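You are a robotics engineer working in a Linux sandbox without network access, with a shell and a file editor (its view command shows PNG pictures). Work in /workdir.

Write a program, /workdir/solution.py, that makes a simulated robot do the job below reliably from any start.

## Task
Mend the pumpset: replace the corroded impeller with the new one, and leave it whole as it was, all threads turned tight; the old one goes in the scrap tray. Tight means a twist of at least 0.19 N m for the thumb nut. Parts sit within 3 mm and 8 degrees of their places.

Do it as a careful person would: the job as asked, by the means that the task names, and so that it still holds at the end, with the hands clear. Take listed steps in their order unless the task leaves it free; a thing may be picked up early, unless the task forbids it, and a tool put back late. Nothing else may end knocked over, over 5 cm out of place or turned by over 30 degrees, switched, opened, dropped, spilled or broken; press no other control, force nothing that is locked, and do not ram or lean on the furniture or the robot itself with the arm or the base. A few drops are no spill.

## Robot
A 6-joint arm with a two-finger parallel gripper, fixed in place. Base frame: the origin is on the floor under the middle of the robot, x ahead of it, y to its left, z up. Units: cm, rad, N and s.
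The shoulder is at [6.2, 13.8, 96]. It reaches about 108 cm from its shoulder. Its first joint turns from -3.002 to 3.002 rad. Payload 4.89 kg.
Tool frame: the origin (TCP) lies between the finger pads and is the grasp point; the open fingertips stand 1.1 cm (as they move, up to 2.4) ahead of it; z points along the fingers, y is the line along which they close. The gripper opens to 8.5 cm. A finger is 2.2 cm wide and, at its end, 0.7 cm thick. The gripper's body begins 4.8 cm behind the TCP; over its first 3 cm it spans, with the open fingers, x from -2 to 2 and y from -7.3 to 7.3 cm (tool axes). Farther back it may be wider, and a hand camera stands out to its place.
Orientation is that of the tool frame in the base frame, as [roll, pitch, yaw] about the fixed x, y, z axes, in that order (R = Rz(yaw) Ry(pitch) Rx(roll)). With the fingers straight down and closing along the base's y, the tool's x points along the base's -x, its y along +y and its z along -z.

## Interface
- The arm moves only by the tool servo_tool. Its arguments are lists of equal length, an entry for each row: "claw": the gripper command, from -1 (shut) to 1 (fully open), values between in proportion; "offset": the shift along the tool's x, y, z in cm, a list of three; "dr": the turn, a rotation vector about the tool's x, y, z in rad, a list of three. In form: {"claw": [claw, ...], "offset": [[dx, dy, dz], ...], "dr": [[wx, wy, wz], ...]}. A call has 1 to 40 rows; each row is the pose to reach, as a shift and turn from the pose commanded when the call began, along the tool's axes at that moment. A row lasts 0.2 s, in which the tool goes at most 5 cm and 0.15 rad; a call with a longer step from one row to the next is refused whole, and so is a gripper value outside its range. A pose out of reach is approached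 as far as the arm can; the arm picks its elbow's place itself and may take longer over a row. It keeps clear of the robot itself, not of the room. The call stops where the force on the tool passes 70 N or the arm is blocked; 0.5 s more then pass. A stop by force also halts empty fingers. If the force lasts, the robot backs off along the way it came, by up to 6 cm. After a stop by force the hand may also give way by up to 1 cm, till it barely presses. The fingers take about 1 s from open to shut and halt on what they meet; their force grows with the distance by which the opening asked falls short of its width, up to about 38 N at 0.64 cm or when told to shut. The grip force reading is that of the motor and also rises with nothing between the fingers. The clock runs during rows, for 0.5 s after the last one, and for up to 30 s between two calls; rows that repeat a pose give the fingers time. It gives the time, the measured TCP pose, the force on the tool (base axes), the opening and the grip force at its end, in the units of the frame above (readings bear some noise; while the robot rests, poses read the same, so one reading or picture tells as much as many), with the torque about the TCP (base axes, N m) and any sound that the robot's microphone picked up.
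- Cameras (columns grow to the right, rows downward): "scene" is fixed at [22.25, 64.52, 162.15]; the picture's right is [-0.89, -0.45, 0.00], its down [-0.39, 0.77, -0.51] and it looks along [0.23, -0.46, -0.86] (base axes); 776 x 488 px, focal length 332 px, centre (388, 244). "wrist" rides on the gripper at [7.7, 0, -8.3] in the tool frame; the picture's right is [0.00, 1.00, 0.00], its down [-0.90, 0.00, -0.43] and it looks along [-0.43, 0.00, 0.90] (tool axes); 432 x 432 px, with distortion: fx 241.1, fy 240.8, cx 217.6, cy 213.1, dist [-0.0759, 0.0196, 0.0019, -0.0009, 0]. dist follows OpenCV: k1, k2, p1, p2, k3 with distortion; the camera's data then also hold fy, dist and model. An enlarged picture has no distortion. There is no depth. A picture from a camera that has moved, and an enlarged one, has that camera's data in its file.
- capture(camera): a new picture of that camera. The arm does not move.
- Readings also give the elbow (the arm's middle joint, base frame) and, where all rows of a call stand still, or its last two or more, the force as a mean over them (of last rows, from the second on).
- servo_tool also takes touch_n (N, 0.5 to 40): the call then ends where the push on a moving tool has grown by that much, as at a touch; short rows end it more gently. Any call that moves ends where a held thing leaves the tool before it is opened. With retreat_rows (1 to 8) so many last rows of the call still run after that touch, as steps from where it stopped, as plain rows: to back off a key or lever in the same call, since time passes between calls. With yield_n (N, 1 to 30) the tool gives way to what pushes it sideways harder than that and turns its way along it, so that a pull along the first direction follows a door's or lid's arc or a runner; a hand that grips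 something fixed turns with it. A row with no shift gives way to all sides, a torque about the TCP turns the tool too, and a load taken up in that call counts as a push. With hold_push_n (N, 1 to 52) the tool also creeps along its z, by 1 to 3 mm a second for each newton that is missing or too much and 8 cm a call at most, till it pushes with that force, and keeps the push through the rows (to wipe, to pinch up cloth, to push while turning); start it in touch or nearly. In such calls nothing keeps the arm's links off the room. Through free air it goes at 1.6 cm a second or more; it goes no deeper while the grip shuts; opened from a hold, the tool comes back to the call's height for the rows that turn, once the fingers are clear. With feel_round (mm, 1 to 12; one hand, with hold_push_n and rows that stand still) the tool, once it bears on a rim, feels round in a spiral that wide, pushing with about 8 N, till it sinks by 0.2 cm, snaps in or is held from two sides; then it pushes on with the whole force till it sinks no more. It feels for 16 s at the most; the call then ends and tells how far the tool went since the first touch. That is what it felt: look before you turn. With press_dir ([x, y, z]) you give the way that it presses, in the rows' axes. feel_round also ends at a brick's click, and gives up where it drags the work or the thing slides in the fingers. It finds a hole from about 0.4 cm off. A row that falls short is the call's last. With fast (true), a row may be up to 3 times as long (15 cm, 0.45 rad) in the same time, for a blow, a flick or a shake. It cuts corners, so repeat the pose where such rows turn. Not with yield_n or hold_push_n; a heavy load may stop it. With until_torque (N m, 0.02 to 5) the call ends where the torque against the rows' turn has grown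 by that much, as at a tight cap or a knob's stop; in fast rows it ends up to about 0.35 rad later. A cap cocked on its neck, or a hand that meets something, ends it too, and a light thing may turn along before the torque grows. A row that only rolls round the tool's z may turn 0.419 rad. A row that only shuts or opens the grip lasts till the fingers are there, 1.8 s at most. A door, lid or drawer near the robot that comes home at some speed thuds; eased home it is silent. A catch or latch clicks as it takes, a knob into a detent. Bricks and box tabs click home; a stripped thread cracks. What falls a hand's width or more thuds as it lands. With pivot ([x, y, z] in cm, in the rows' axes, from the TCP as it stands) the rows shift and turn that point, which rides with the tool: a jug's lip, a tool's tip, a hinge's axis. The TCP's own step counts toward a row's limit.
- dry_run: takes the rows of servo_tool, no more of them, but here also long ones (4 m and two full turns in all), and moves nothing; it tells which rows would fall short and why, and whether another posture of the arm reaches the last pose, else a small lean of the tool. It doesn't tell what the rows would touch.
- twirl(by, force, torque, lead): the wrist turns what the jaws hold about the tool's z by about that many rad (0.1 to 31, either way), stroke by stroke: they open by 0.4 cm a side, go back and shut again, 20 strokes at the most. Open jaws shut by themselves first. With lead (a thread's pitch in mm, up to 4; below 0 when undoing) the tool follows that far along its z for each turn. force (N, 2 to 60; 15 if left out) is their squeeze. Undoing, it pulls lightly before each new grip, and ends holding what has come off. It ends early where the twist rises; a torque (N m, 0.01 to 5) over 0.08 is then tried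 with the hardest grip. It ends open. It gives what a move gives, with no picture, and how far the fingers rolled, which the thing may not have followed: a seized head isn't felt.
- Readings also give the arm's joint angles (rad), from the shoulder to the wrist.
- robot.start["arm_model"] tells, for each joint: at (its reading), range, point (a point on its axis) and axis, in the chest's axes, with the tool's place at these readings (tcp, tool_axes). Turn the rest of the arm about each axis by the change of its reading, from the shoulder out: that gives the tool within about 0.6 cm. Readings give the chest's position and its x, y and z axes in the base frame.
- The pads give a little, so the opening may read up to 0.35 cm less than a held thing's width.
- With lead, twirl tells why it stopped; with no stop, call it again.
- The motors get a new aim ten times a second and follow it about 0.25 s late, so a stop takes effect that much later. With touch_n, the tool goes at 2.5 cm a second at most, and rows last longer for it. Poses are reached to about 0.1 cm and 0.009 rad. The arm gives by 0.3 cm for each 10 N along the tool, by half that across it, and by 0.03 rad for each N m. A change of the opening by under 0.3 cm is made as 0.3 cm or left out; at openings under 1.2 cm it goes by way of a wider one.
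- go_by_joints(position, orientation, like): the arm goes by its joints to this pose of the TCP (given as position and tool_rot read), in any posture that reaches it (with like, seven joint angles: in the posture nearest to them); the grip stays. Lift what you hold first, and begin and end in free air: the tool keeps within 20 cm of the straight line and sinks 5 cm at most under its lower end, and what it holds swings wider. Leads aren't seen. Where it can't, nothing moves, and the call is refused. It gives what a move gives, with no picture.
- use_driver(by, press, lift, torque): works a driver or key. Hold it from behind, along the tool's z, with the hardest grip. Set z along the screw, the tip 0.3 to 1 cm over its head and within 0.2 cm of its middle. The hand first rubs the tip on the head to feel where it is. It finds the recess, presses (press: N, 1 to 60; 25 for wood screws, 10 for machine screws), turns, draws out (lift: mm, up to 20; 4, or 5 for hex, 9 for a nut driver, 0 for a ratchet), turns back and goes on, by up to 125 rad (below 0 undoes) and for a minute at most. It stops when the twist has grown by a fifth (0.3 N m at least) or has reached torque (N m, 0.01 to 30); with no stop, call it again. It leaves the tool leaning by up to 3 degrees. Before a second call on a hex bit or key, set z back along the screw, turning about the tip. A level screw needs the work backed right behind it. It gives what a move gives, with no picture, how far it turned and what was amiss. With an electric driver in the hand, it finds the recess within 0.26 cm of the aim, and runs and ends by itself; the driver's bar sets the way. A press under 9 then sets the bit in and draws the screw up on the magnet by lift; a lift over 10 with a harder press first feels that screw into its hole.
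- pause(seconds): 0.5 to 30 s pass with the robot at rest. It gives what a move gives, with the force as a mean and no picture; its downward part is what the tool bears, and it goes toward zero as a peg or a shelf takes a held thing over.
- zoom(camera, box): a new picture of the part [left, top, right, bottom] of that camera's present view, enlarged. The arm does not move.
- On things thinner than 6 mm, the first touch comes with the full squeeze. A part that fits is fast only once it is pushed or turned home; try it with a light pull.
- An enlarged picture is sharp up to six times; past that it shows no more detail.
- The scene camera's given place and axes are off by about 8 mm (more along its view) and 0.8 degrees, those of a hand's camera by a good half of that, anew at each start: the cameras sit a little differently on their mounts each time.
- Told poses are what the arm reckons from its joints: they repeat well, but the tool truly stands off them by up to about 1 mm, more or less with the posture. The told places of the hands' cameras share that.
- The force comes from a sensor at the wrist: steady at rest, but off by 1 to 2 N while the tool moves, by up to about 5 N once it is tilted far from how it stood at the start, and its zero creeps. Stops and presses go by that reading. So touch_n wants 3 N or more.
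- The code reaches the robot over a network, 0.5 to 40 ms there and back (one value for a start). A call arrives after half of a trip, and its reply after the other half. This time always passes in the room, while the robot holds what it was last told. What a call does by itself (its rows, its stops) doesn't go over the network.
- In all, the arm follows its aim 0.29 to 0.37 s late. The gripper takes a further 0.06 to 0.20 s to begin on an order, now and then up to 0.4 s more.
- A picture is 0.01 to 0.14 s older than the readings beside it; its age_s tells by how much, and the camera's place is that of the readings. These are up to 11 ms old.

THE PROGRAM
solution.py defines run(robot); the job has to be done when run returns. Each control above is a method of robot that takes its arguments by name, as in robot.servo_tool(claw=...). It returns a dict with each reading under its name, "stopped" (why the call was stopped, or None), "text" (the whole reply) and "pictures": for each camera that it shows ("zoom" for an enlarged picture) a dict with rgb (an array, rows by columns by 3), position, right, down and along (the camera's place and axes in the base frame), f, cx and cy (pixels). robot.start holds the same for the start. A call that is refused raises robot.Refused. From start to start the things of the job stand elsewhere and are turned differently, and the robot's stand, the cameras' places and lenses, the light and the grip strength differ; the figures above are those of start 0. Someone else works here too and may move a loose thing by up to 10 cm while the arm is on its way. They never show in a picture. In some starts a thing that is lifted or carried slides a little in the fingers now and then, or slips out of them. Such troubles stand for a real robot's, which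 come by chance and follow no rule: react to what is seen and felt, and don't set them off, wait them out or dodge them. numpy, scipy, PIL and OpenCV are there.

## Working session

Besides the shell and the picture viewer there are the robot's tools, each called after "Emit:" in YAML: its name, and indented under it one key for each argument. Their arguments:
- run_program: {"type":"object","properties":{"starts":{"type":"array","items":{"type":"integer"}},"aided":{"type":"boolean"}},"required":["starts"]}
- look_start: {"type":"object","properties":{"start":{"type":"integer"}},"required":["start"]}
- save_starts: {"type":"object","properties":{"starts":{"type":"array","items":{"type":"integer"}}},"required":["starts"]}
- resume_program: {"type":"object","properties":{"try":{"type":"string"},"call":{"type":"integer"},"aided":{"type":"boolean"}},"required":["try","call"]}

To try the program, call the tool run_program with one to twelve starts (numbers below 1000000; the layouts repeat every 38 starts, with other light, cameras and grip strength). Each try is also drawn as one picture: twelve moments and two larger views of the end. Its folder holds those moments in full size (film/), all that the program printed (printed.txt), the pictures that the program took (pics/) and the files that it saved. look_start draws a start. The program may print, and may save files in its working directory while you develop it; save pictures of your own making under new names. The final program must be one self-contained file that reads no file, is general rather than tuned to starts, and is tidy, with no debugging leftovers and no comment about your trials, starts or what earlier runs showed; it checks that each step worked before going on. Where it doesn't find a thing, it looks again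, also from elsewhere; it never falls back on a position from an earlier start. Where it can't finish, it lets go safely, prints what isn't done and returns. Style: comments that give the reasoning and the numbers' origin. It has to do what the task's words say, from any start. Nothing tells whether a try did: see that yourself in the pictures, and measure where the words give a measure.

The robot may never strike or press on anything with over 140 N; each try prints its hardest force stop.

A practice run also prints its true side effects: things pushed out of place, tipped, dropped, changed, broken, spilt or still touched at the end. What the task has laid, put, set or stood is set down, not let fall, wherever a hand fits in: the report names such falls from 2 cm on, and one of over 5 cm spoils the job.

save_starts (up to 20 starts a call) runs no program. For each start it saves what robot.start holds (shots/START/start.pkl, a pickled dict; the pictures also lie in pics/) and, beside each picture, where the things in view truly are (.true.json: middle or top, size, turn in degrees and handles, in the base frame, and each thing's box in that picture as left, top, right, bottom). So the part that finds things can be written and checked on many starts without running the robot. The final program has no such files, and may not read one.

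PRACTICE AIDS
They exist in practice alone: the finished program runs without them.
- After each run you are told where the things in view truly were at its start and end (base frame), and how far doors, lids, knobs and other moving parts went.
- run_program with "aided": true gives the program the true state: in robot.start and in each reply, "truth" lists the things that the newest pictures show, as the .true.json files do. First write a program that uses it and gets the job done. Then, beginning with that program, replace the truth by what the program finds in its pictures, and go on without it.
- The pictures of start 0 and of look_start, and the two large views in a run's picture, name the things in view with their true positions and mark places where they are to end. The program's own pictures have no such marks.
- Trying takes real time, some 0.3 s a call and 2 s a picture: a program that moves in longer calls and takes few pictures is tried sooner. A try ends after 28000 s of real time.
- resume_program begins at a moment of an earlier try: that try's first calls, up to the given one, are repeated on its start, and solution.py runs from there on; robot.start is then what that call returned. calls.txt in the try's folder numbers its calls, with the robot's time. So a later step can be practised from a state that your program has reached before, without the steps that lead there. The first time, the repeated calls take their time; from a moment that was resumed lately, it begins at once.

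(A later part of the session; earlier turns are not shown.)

View /workdir/dev/scenes0.jpg

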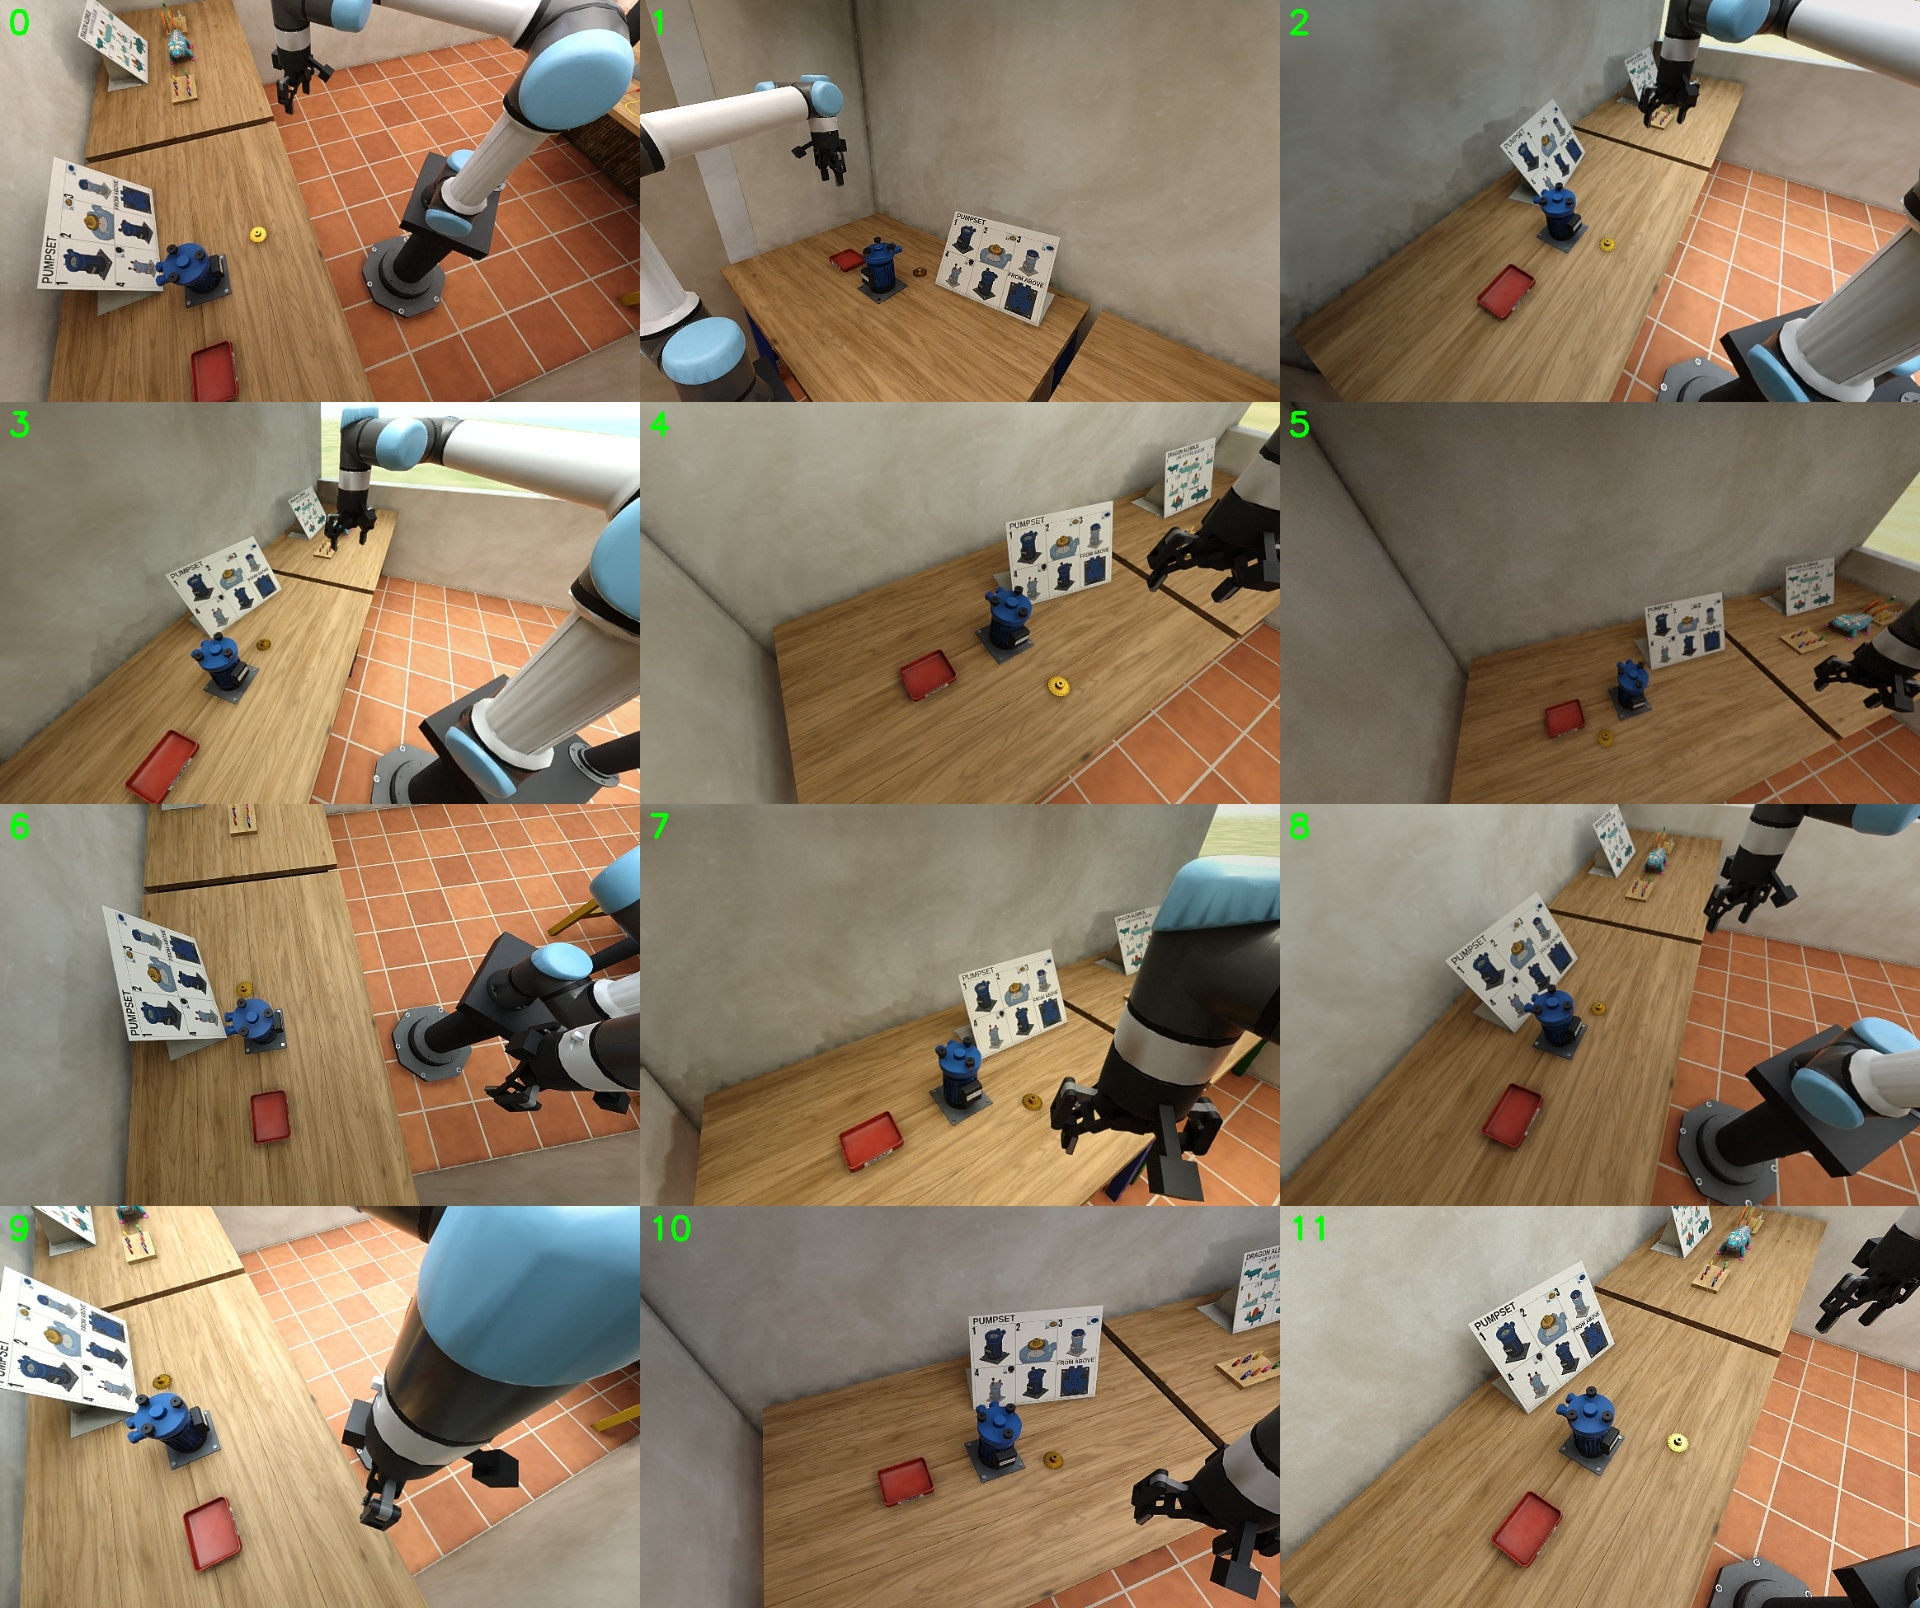

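View /workdir/dev/scenes1.jpg

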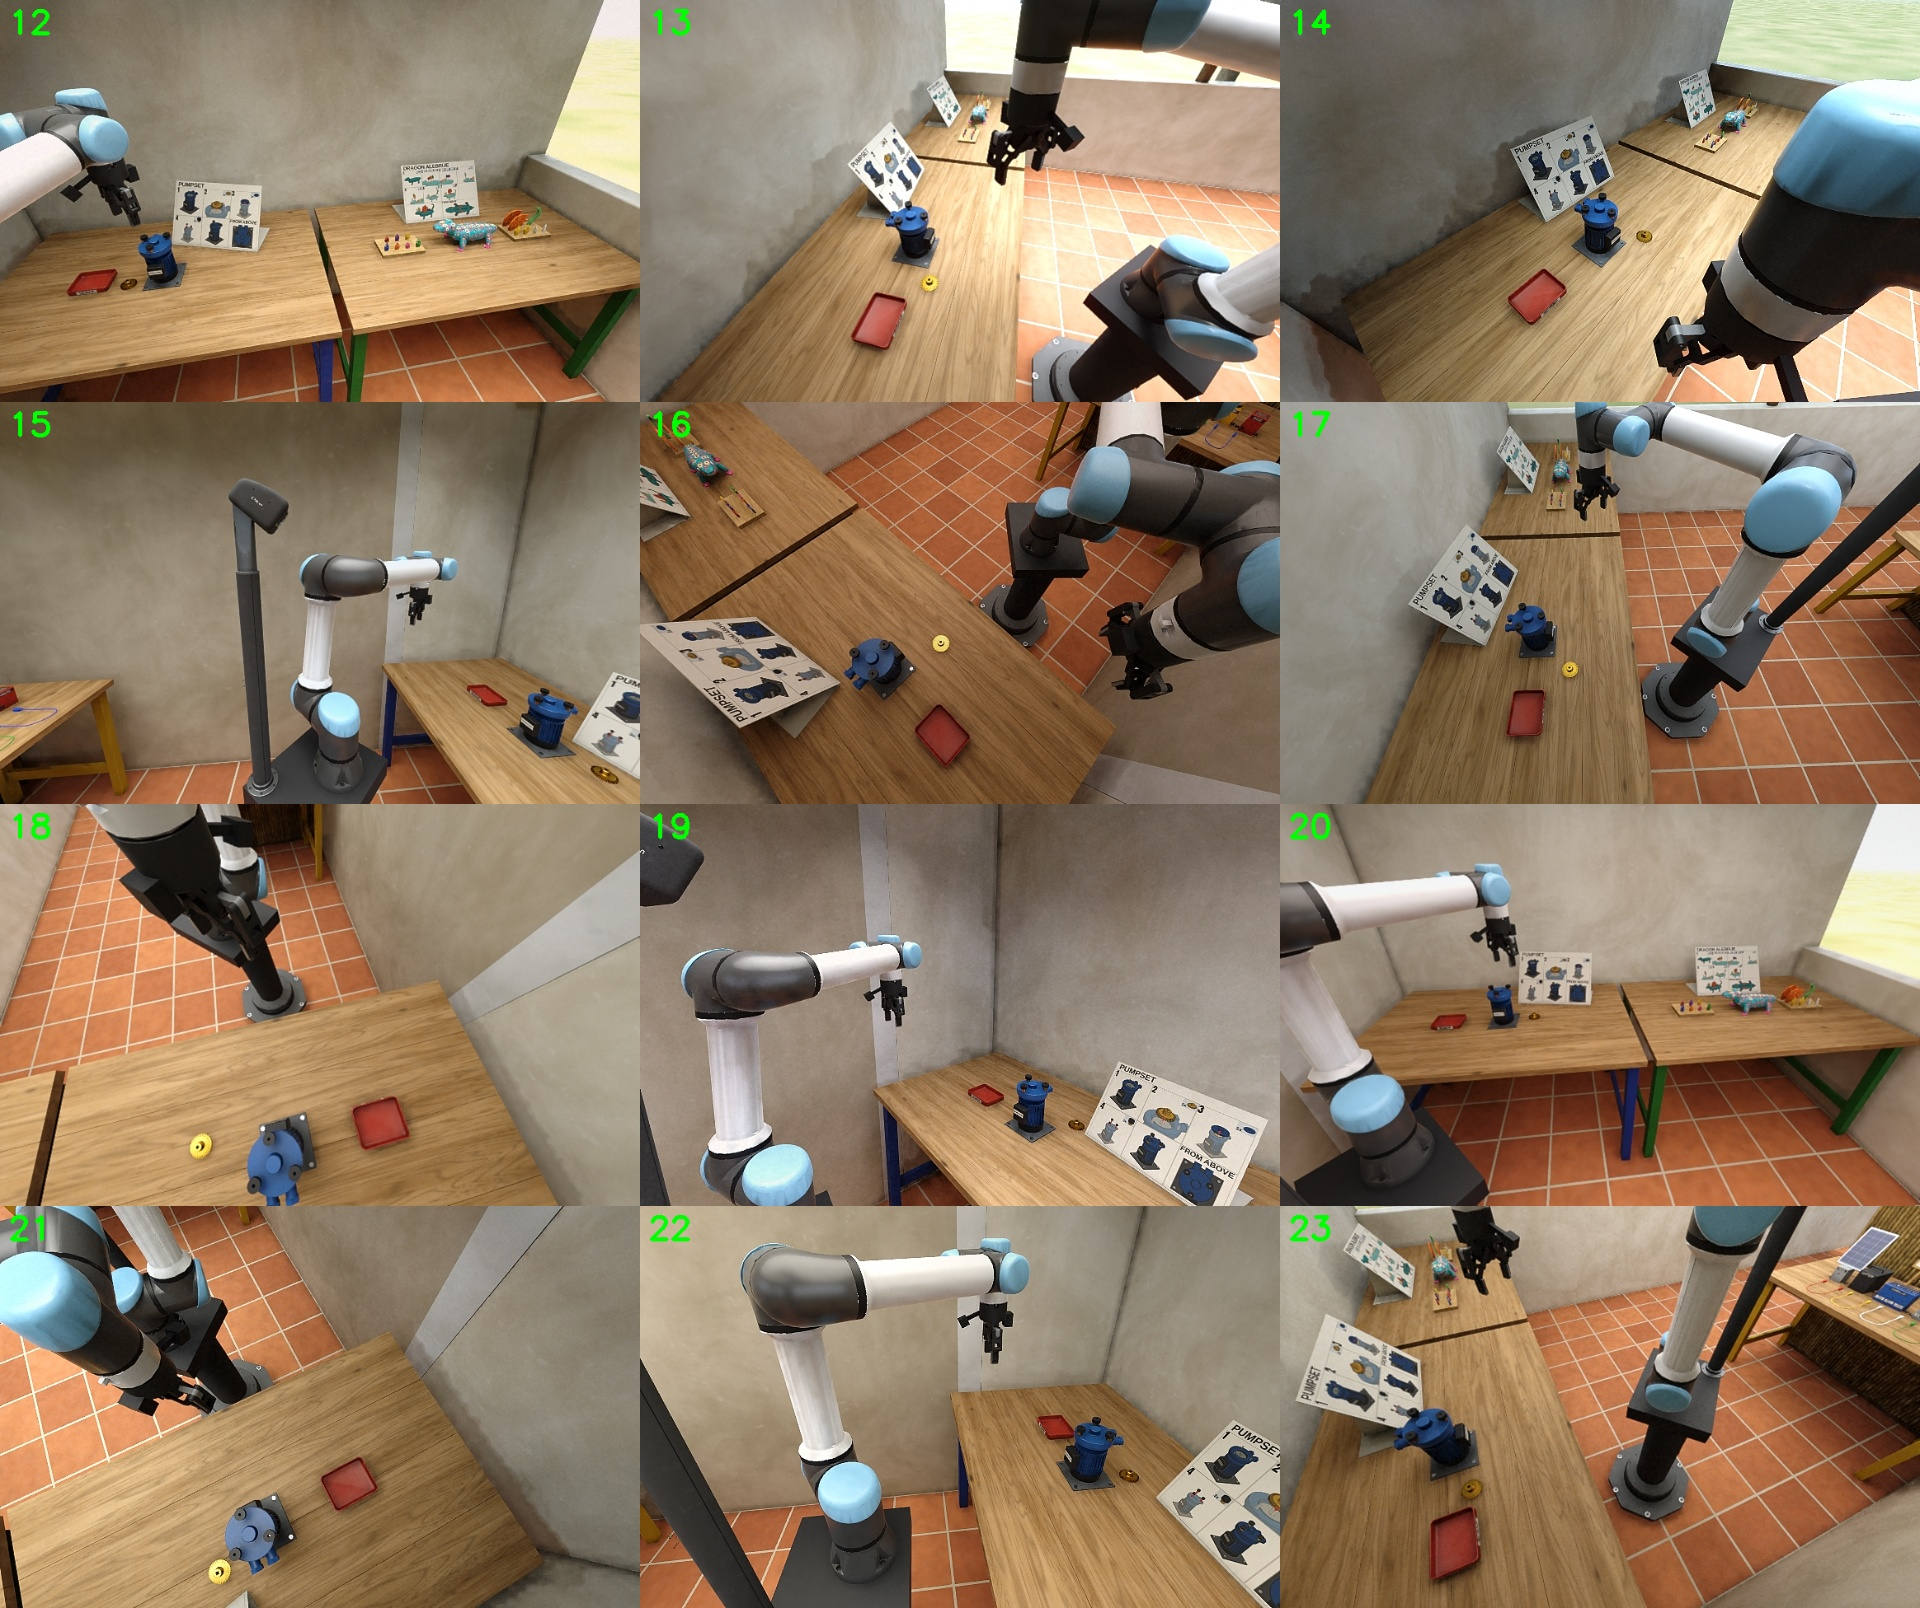

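View /workdir/dev/scenes2.jpg

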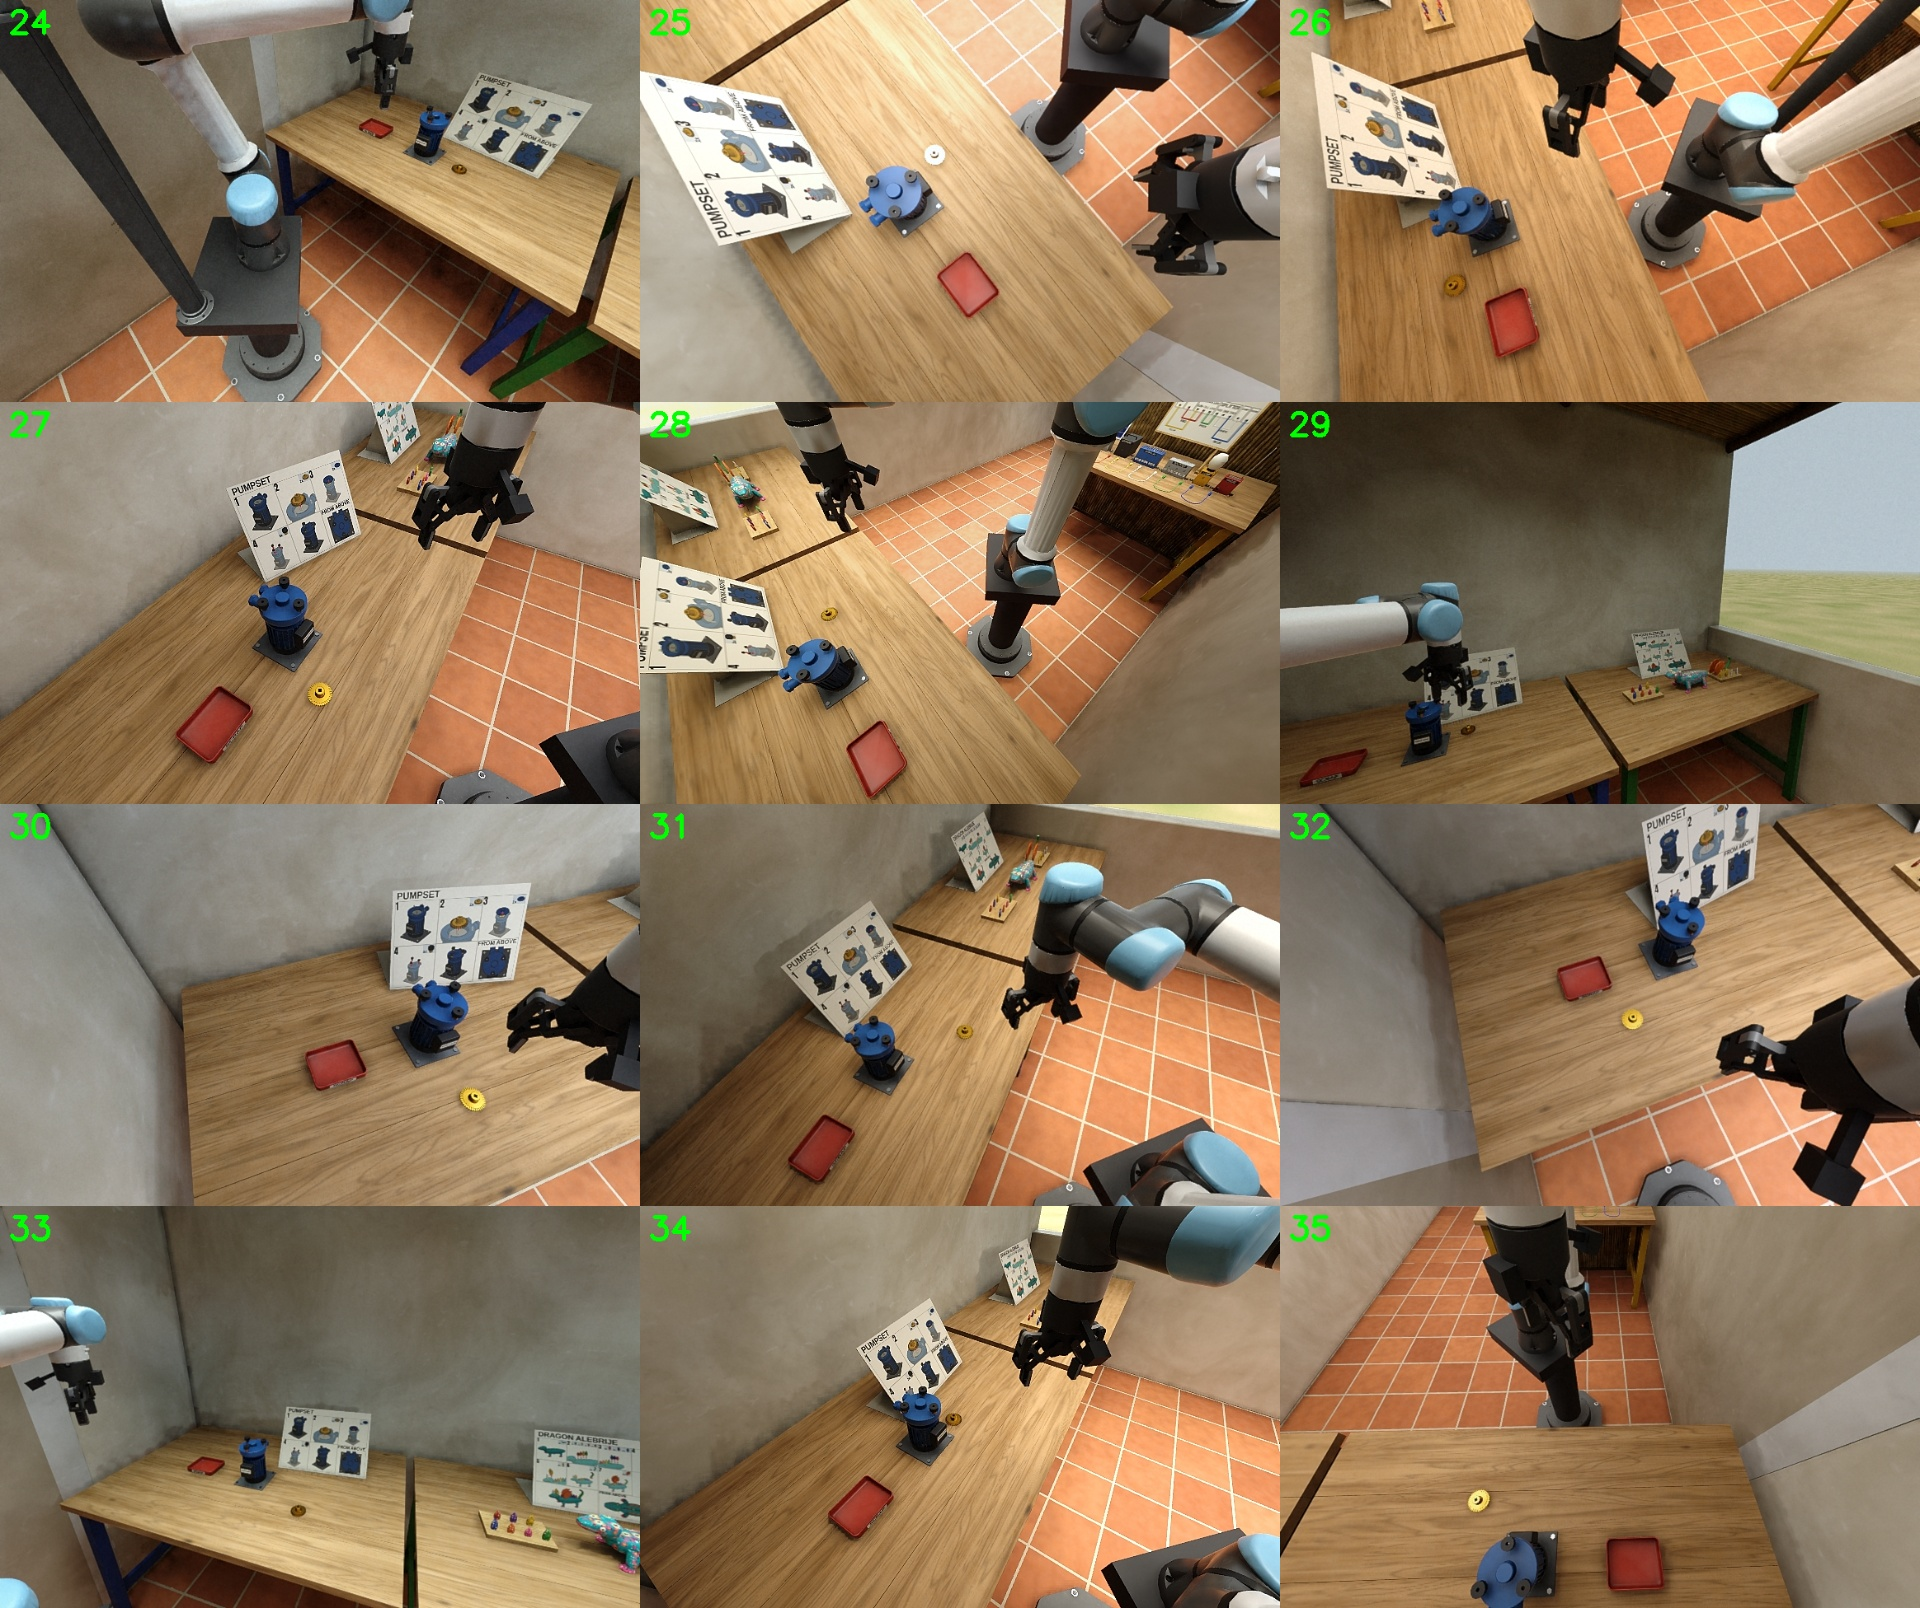

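```bash
cd /workdir; cat > dev/base.py <<'E'
import numpy as np, cv2, pickle
from scipy.spatial.transform import Rotation as Rot

def down(yaw, tilt=0.0):
    """tool pointing down, its x (camera side) along the base direction yaw"""
    c,s=np.cos(yaw),np.sin(yaw)
    R=np.array([[c,s,0],[s,-c,0],[0,0,-1.]])
    return R@Rot.from_rotvec([0,tilt,0]).as_matrix()

class Arm:
    def __init__(s,robot):
        s.r=robot; s.last=robot.start; s.sync(); s.claw=float(np.clip(robot.start['gripper_width']/4.25-1,-1,1)); s.n=0
    def meas(s):
        return np.array(s.last['position'],float), Rot.from_euler('xyz',s.last['tool_rot']).as_matrix()
    def sync(s):
        s.p,s.R=s.meas()
    def log(s,tag):
        l=s.last
        print(tag,'t',l['t'],'p',l['position'],'rot',l['tool_rot'],'F',l['contact_force'],'M',l['moment'],'w',l['gripper_width'],'g',l['grip_force'],'j6',l['joint angles'][-1],'stop',l['stopped'],flush=True)
    def go(s,p=None,R=None,claw=None,step=4.0,hold=1,**kw):
        p=s.p if p is None else np.array(p,float); R=s.R if R is None else R
        if claw is not None: s.claw=claw
        d=s.R.T@(p-s.p); w=Rot.from_matrix(s.R.T@R).as_rotvec()
        n=max(1,int(np.ceil(max(np.linalg.norm(d)/step,np.linalg.norm(w)/0.14))))
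        fr=[(i+1)/n for i in range(n)]+[1.0]*hold
        s.last=s.r.servo_tool(claw=[s.claw]*len(fr),offset=[(d*f).tolist() for f in fr],dr=[(w*f).tolist() for f in fr],**kw)
        if s.last['stopped']: s.sync()
        else: s.p,s.R=p,R
        return s.last
    def snap(s,name,cam='wrist',box=None):
        r=s.r.capture(camera=cam) if box is None else s.r.zoom(camera=cam,box=box)
        pic=list(r['pictures'].values())[0]
        pickle.dump((pic,{k:v for k,v in s.last.items() if k!='pictures'}),open(f'{name}.pkl','wb'))
        cv2.imwrite(f'{name}.png',pic['rgb'][...,::-1])
        return pic
E
cat dev/base.py > solution.py; cat >> solution.py <<'E'

def run(robot):
    a=Arm(robot)
    print(robot.start.get('truth'))
    P=np.array([66.1,59.1,0]); yaw=np.radians(225)
    u=np.array([np.cos(yaw),np.sin(yaw),0]); v=np.array([-u[1],u[0],0])
    a.go(P+[0,0,112],down(yaw)); a.log('a'); print(a.last['text']); print(a.last['pictures'].keys())
    a.snap('top0'); 
    a.go(P+[0,0,100],down(yaw)); a.log('a')
    a.snap('top1'); a.snap('top1z',box=[108,108,324,324])
    a.go(P+u*8+[0,0,100],down(yaw,-0.5)); a.log('b'); a.snap('side1'); a.snap('side1z',box=[108,108,324,324])
    a.go(P+u*0+v*20+[0,0,104],down(yaw,-0.6)); a.log('b'); a.snap('sheet'); a.snap('sheetz',box=[58,58,374,374])
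    a.go([59.9,38.3,104],down(yaw)); a.go([59.9,38.3,82],down(yaw)); a.snap('imp'); a.snap('impz',box=[128,128,304,304])
    a.go([59.9,38.3,104],down(yaw))
    a.snap('scenez','scene',box=[30,180,220,370])
E
```

```text
(no output)
```

Emit:
run_program:
  starts: [0]
  aided: true

```text
start 0: the program ran to its end; ended at 15 s after 17 calls; force stops 0; side effects: none; picture: runs/004_start0/film.png
truly, at the start (base frame, cm): new impeller middle [59.9, 38.3, 75.2], turned 145.0 degrees; pump cover middle [66.1, 59.1, 91.4], turned -45.0 degrees; thumb nut middle [62.8, 55.7, 92.1], turned -45.0 degrees; thumb nut middle [70.6, 57.9, 92.1], turned -45.0 degrees; thumb nut middle [64.9, 63.6, 92.1], turned -45.0 degrees; scrap tray top [47.3, 78.5, 74.4], turned -45.0 degrees
truly, at the end (base frame, cm): new impeller middle [59.9, 38.3, 75.2], turned 145.0 degrees; pump cover middle [66.1, 59.1, 91.4], turned -45.0 degrees; thumb nut middle [62.8, 55.7, 92.1], turned -45.0 degrees; thumb nut middle [70.6, 57.9, 92.1], turned -45.0 degrees; thumb nut middle [64.9, 63.6, 92.1], turned -45.0 degrees; scrap tray top [47.3, 78.5, 74.4], turned -45.0 degrees
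[{'name': 'new impeller', 'centre': [59.9, 38.3, 75.2], 'size': [5.9, 5.9, 2.4], 'yaw': 145.0, 'tilt': 0, 'foot_top_z': [74.0, 76.4]}, {'name': 'pump cover', 'centre': [66.1, 59.1, 91.4], 'size': [11.6, 11.6, 2.4], 'yaw': -45.0, 'tilt': 0, 'foot_top_z': [90.2, 92.5]}, {'name': 'thumb nut', 'centre': [62.8, 55.7, 92.1], 'size': [2.6, 2.6, 2.4], 'yaw': -45.0, 'tilt': 0, 'foot_top_z': [90.9, 93.3]}, {'name': 'thumb nut', 'centre': [70.6, 57.9, 92.1], 'size': [2.6, 2.6, 2.4], 'yaw': -45.0, 'tilt': 0, 'foot_top_z': [90.9, 93.3]}, {'name': 'thumb nut', 'centre': [64.9, 63.6, 92.1], 'size': [2.6, 2.6, 2.4], 'yaw': -45.0, 'tilt': 0, 'foot_top_z': [90.9, 93.3]}, {'name': 'scrap tray', 'top': [47.3, 78.5, 74.4], 'size': [12.8, 9.8], 'yaw': -45.0}]
a t 3.4 p [65.45, 57.04, 112.01] rot [3.14, 0.005, -2.386] F [0.4, -0.1, 0.5] M [0.02, 0.06, 0.0] w 8.51 g 0.1 j6 -0.155 stop None
t: 3.4
position: [65.45, 57.04, 112.01]
tool_rot: [3.14, 0.005, -2.386]
contact_force: [0.4, -0.1, 0.5]
moment: [0.02, 0.06, 0.0]
gripper_width: 8.51
grip_force: 0.1
joint angles: [0.6, 1.045, 0.0, 0.023, 1.075, 1.569, -0.155]
elbow: [35.89, 21.4, 117.3]
out of reach, approached as far as the arm can: row 12 (row 12: joint 3 at its end (1 is at the shoulder); short by 2.2 cm and 0.035 rad)
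joints allow a turn about the tool's z of: [3.142, -2.793]
chest position: [-0.0, 0.01, 96.01]
chest axes: [[1.0, 0.0, -0.0001], [0.0, 1.0, -0.0001], [0.0001, 0.0001, 1.0]]
dict_keys([])
a t 4.9 p [65.54, 57.06, 100.04] rot [3.14, 0.004, -2.386] F [0.0, -0.1, 0.3] M [0.01, -0.01, 0.0] w 8.51 g 0.1 j6 -0.155 stop None
b t 6.7 p [59.66, 51.56, 99.96] rot [3.138, 0.51, -2.386] F [1.8, -0.5, -1.6] M [0.13, 0.13, 0.09] w 8.51 g 0.0 j6 -0.18 stop None
b t 8.8 p [79.18, 42.51, 104.02] rot [3.14, 0.606, -2.389] F [1.3, -0.2, -1.4] M [0.09, 0.04, 0.07] w 8.51 g 0.1 j6 -0.386 stop None
```

```bash
cd /workdir; ls -R runs/004_start0 | head -70; cat runs/004_start0/calls.txt | cut -c1-200; cat > dev/mont.py <<'E'
import sys, cv2, numpy as np
out=sys.argv[1]; cols=int(sys.argv[2]); sz=int(sys.argv[3]); fs=sys.argv[4:]
ims=[]
for f in fs:
    im=cv2.imread(f); h,w=im.shape[:2]; k=sz/max(h,w); im=cv2.resize(im,(int(w*k),int(h*k)),interpolation=cv2.INTER_CUBIC if k>1 else cv2.INTER_AREA)
    c=np.zeros((sz,sz,3),np.uint8); c[:im.shape[0],:im.shape[1]]=im
    cv2.putText(c,'/'.join(f.split('/')[-2:])[-34:],(4,14),0,0.45,(0,255,0),1); ims.append(c)
while len(ims)%cols: ims.append(ims[0]*0)
cv2.imwrite(out,np.vstack([np.hstack(ims[r*cols:(r+1)*cols]) for r in range(len(ims)//cols)]))
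E
```

```text
runs/004_start0:
calls.txt
film
film.png
imp.pkl
imp.png
impz.pkl
impz.png
pics
printed.txt
scenez.pkl
scenez.png
sheet.pkl
sheet.png
sheetz.pkl
sheetz.png
side1.pkl
side1.png
side1z.pkl
side1z.png
solution.py
top0.pkl
top0.png
top1.pkl
top1.png
top1z.pkl
top1z.png

runs/004_start0/film:
00_0s.png
01_0s.png
02_5s.png
03_5s.png
04_5s.png
05_5s.png
06_11s.png
07_11s.png
08_11s.png
09_11s.png
10_15s.png
11_15s.png

runs/004_start0/pics:
000_scene.json
000_scene.png
000_wrist.json
000_wrist.png
002_wrist.json
002_wrist.png
004_wrist.json
004_wrist.png
005_zoom.json
005_zoom.png
008_wrist.json
008_wrist.png
009_zoom.json
009_zoom.png
011_wrist.json
011_wrist.png
012_zoom.json
012_zoom.png
016_wrist.json
016_wrist.png
017_zoom.json
017_zoom.png
019_zoom.json
019_zoom.png
1 3.4 s servo_tool
2 3.4 s capture
3 4.9 s servo_tool
4 5.0 s capture
5 5.0 s zoom
6 6.7 s servo_tool
7 6.7 s capture
8 6.7 s zoom
9 8.8 s servo_tool
10 8.8 s capture
11 8.9 s zoom
12 10.9 s servo_tool
13 12.9 s servo_tool
14 12.9 s capture
15 13.0 s zoom
16 15.0 s servo_tool
17 15.1 s zoom
```

```bash
cd /workdir/runs/004_start0; python3 ../../dev/mont.py /workdir/dev/m.jpg 3 620 top0.png top1.png top1z.png side1z.png sheetz.png impz.png; cat pics/005_zoom.json; python3 -c "
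import cv2
for n in ['top1z','impz','scenez','sheetz']: print(cv2.imread(n+'.png').shape)"
```

```text
{"position": [59.97, 51.8, 108.36], "right": [-0.6859, 0.7277, 0.0021], "down": [0.6561, 0.617, 0.4345], "along": [0.3149, 0.2994, -0.9006], "f": 467.5, "cx": 218.8, "cy": 210.7, "age_s": 0.041}(432, 432, 3)
(432, 432, 3)
(488, 776, 3)
(432, 432, 3)
```

View /workdir/dev/m.jpg

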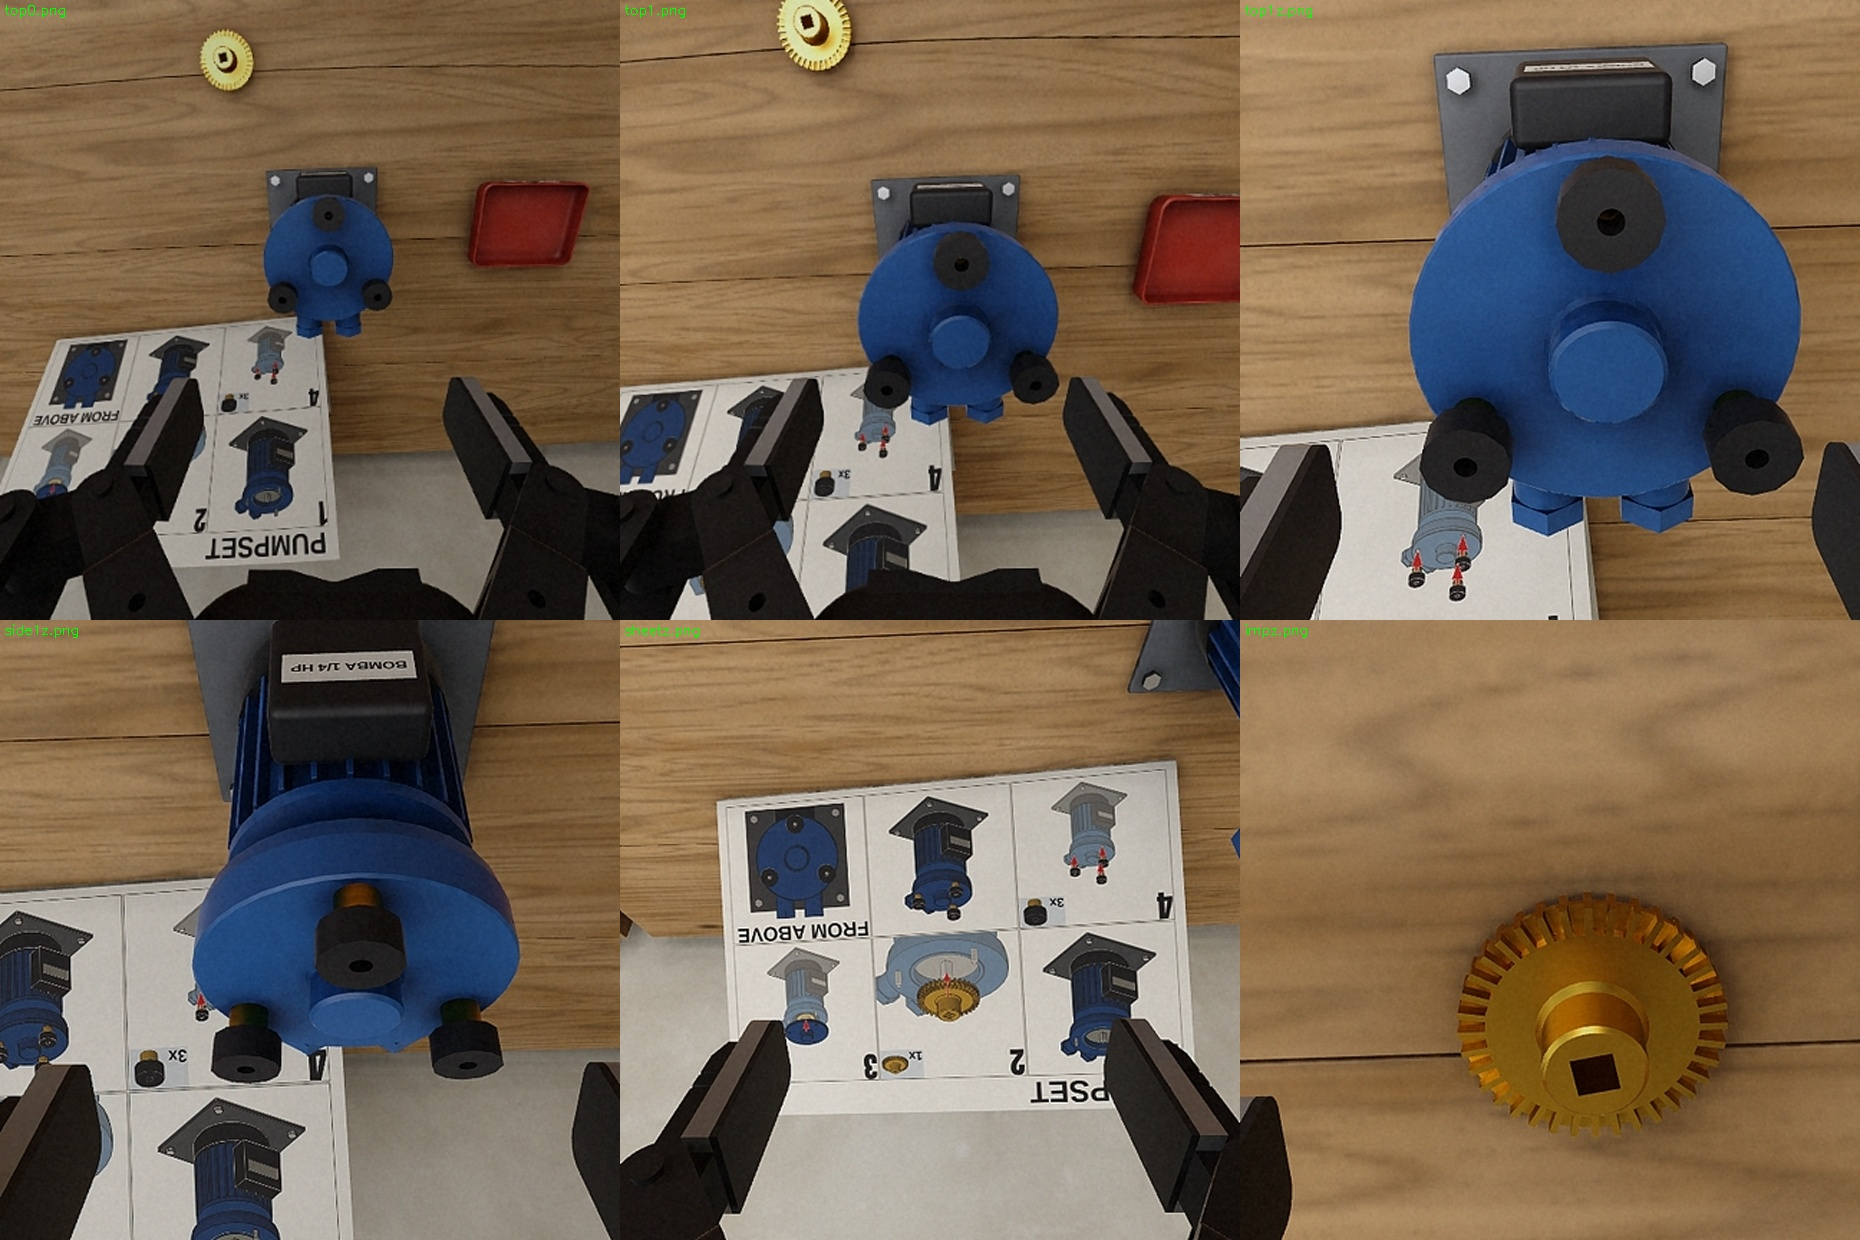

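View /workdir/runs/004_start0/scenez.png

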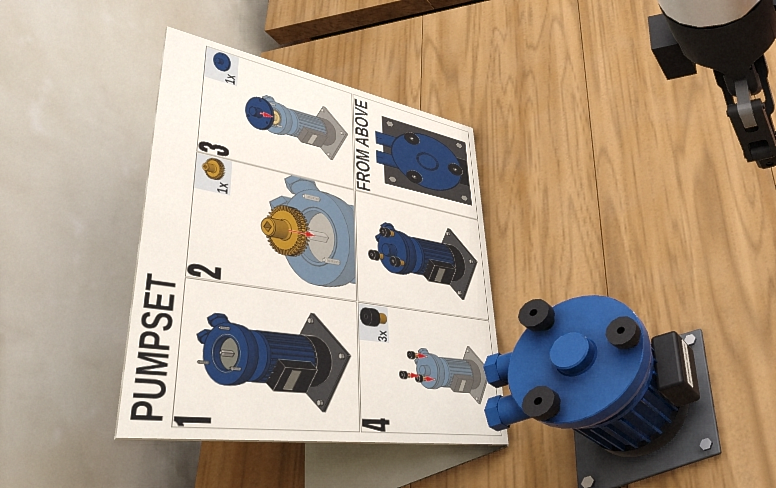

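```bash
cd /workdir; cat dev/base.py > solution.py; cat >> solution.py <<'E'

def T(l):
    for t in l.get('truth',[]): print('   ',t)
def run(robot):
    a=Arm(robot)
    P=np.array([66.1,59.1,0]); yaw=np.radians(225)
    u=np.array([np.cos(yaw),np.sin(yaw),0]); v=np.array([-u[1],u[0],0])
    N=np.array([62.8,55.7,0])
    a.go(N+[0,0,100],down(yaw),claw=-0.1); a.log('a')
    a.go(N+[0,0,94.2],step=2); a.log('a'); a.snap('pre'); a.snap('prez',box=[108,158,324,374])
    a.go(claw=-1,hold=2); a.log('shut'); print(a.last['text'])
    a.snap('shutz',box=[108,158,324,374])
    for i in range(8):
        a.last=robot.twirl(by=-6.28,force=30,lead=-1.0); print(a.last['text'])
        r=robot.capture(camera='wrist'); T(r)
        if a.last['gripper_width']<2.7: break
    a.sync()
    a.snap('after',box=[108,158,324,374])
E
```

```text
(no output)
```

Emit:
run_program:
  starts: [0]
  aided: true

```text
start 0: the program ran to its end; ended at 254 s after 21 calls; force stops 0; side effects: sparepump nut0 is still touched; picture: runs/005_start0/film.png
truly, at the start (base frame, cm): new impeller middle [59.9, 38.3, 75.2], turned 145.0 degrees; pump cover middle [66.1, 59.1, 91.4], turned -45.0 degrees; thumb nut middle [62.8, 55.7, 92.1], turned -45.0 degrees; thumb nut middle [70.6, 57.9, 92.1], turned -45.0 degrees; thumb nut middle [64.9, 63.6, 92.1], turned -45.0 degrees; scrap tray top [47.3, 78.5, 74.4], turned -45.0 degrees
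truly, at the end (base frame, cm): new impeller middle [59.9, 38.3, 75.2], turned 145.0 degrees; pump cover middle [66.1, 59.1, 91.4], turned -45.0 degrees; thumb nut middle [62.8, 55.8, 93.3], turned 93.0 degrees; thumb nut middle [70.6, 57.9, 92.1], turned -45.0 degrees; thumb nut middle [64.9, 63.6, 92.1], turned -45.0 degrees; scrap tray top [47.3, 78.5, 74.4], turned -45.0 degrees; scrap tray middle [47.3, 78.5, 75.2], turned -45.0 degrees; leaflet middle [98.2, 61.6, 87.3], turned -41.0 degrees
r', 'centre': [59.9, 38.3, 75.2], 'size': [5.9, 5.9, 2.4], 'yaw': 145.0, 'tilt': 0, 'foot_top_z': [74.0, 76.4]}
    {'name': 'pump cover', 'centre': [66.1, 59.1, 91.4], 'size': [11.6, 11.6, 2.4], 'yaw': -45.0, 'tilt': 0, 'foot_top_z': [90.2, 92.5]}
    {'name': 'thumb nut', 'centre': [62.8, 55.7, 92.7], 'size': [2.6, 2.6, 2.4], 'yaw': -47.0, 'tilt': 0, 'foot_top_z': [91.5, 93.9]}
    {'name': 'thumb nut', 'centre': [70.6, 57.9, 92.1], 'size': [2.6, 2.6, 2.4], 'yaw': -45.0, 'tilt': 0, 'foot_top_z': [90.9, 93.3]}
    {'name': 'thumb nut', 'centre': [64.9, 63.6, 92.1], 'size': [2.6, 2.6, 2.4], 'yaw': -45.0, 'tilt': 0, 'foot_top_z': [90.9, 93.3]}
    {'name': 'scrap tray', 'top': [47.3, 78.5, 74.4], 'size': [12.8, 9.8], 'yaw': -45.0}
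    {'name': 'scrap tray', 'centre': [47.3, 78.5, 75.2], 'size': [14.0, 11.0, 2.5], 'yaw': -45.0, 'tilt': 0, 'foot_top_z': [74.0, 76.5]}
    {'name': 'leaflet', 'centre': [98.2, 61.6, 87.3], 'size': [42.0, 19.3, 26.5], 'yaw': -41.0, 'tilt': 0, 'foot_top_z': [74.0, 100.5]}
t: 253.9
position: [62.87, 55.89, 95.3]
tool_rot: [3.108, 0.012, 0.047]
contact_force: [-0.4, -0.2, -0.4]
moment: [0.04, -0.06, -0.01]
gripper_width: 2.6
grip_force: 38.1
joint angles: [0.614, 0.803, 0.0, 0.916, 1.691, 1.592, -2.576]
elbow: [30.6, 18.21, 125.5]
chest position: [-0.01, 0.0, 96.01]
chest axes: [[1.0, 0.0, 0.0], [0.0, 1.0, 0.0], [0.0, 0.0, 1.0]]
fingers rolled: -2.443
strokes: 2
stopped: it has come off its thread and is still held
    {'name': 'new impeller', 'centre': [59.9, 38.3, 75.2], 'size': [5.9, 5.9, 2.4], 'yaw': 145.0, 'tilt': 0, 'foot_top_z': [74.0, 76.4]}
    {'name': 'pump cover', 'centre': [66.1, 59.1, 91.4], 'size': [11.6, 11.6, 2.4], 'yaw': -45.0, 'tilt': 0, 'foot_top_z': [90.2, 92.5]}
    {'name': 'thumb nut', 'centre': [62.8, 55.8, 93.3], 'size': [2.6, 2.6, 2.4], 'yaw': 93.0, 'tilt': 4, 'foot_top_z': [92.0, 94.6]}
    {'name': 'thumb nut', 'centre': [70.6, 57.9, 92.1], 'size': [2.6, 2.6, 2.4], 'yaw': -45.0, 'tilt': 0, 'foot_top_z': [90.9, 93.3]}
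    {'name': 'thumb nut', 'centre': [64.9, 63.6, 92.1], 'size': [2.6, 2.6, 2.4], 'yaw': -45.0, 'tilt': 0, 'foot_top_z': [90.9, 93.3]}
    {'name': 'scrap tray', 'top': [47.3, 78.5, 74.4], 'size': [12.8, 9.8], 'yaw': -45.0}
    {'name': 'scrap tray', 'centre': [47.3, 78.5, 75.2], 'size': [14.0, 11.0, 2.5], 'yaw': -45.0, 'tilt': 0, 'foot_top_z': [74.0, 76.5]}
    {'name': 'leaflet', 'centre': [98.2, 61.6, 87.3], 'size': [42.0, 19.3, 26.5], 'yaw': -41.0, 'tilt': 0, 'foot_top_z': [74.0, 100.5]}
```

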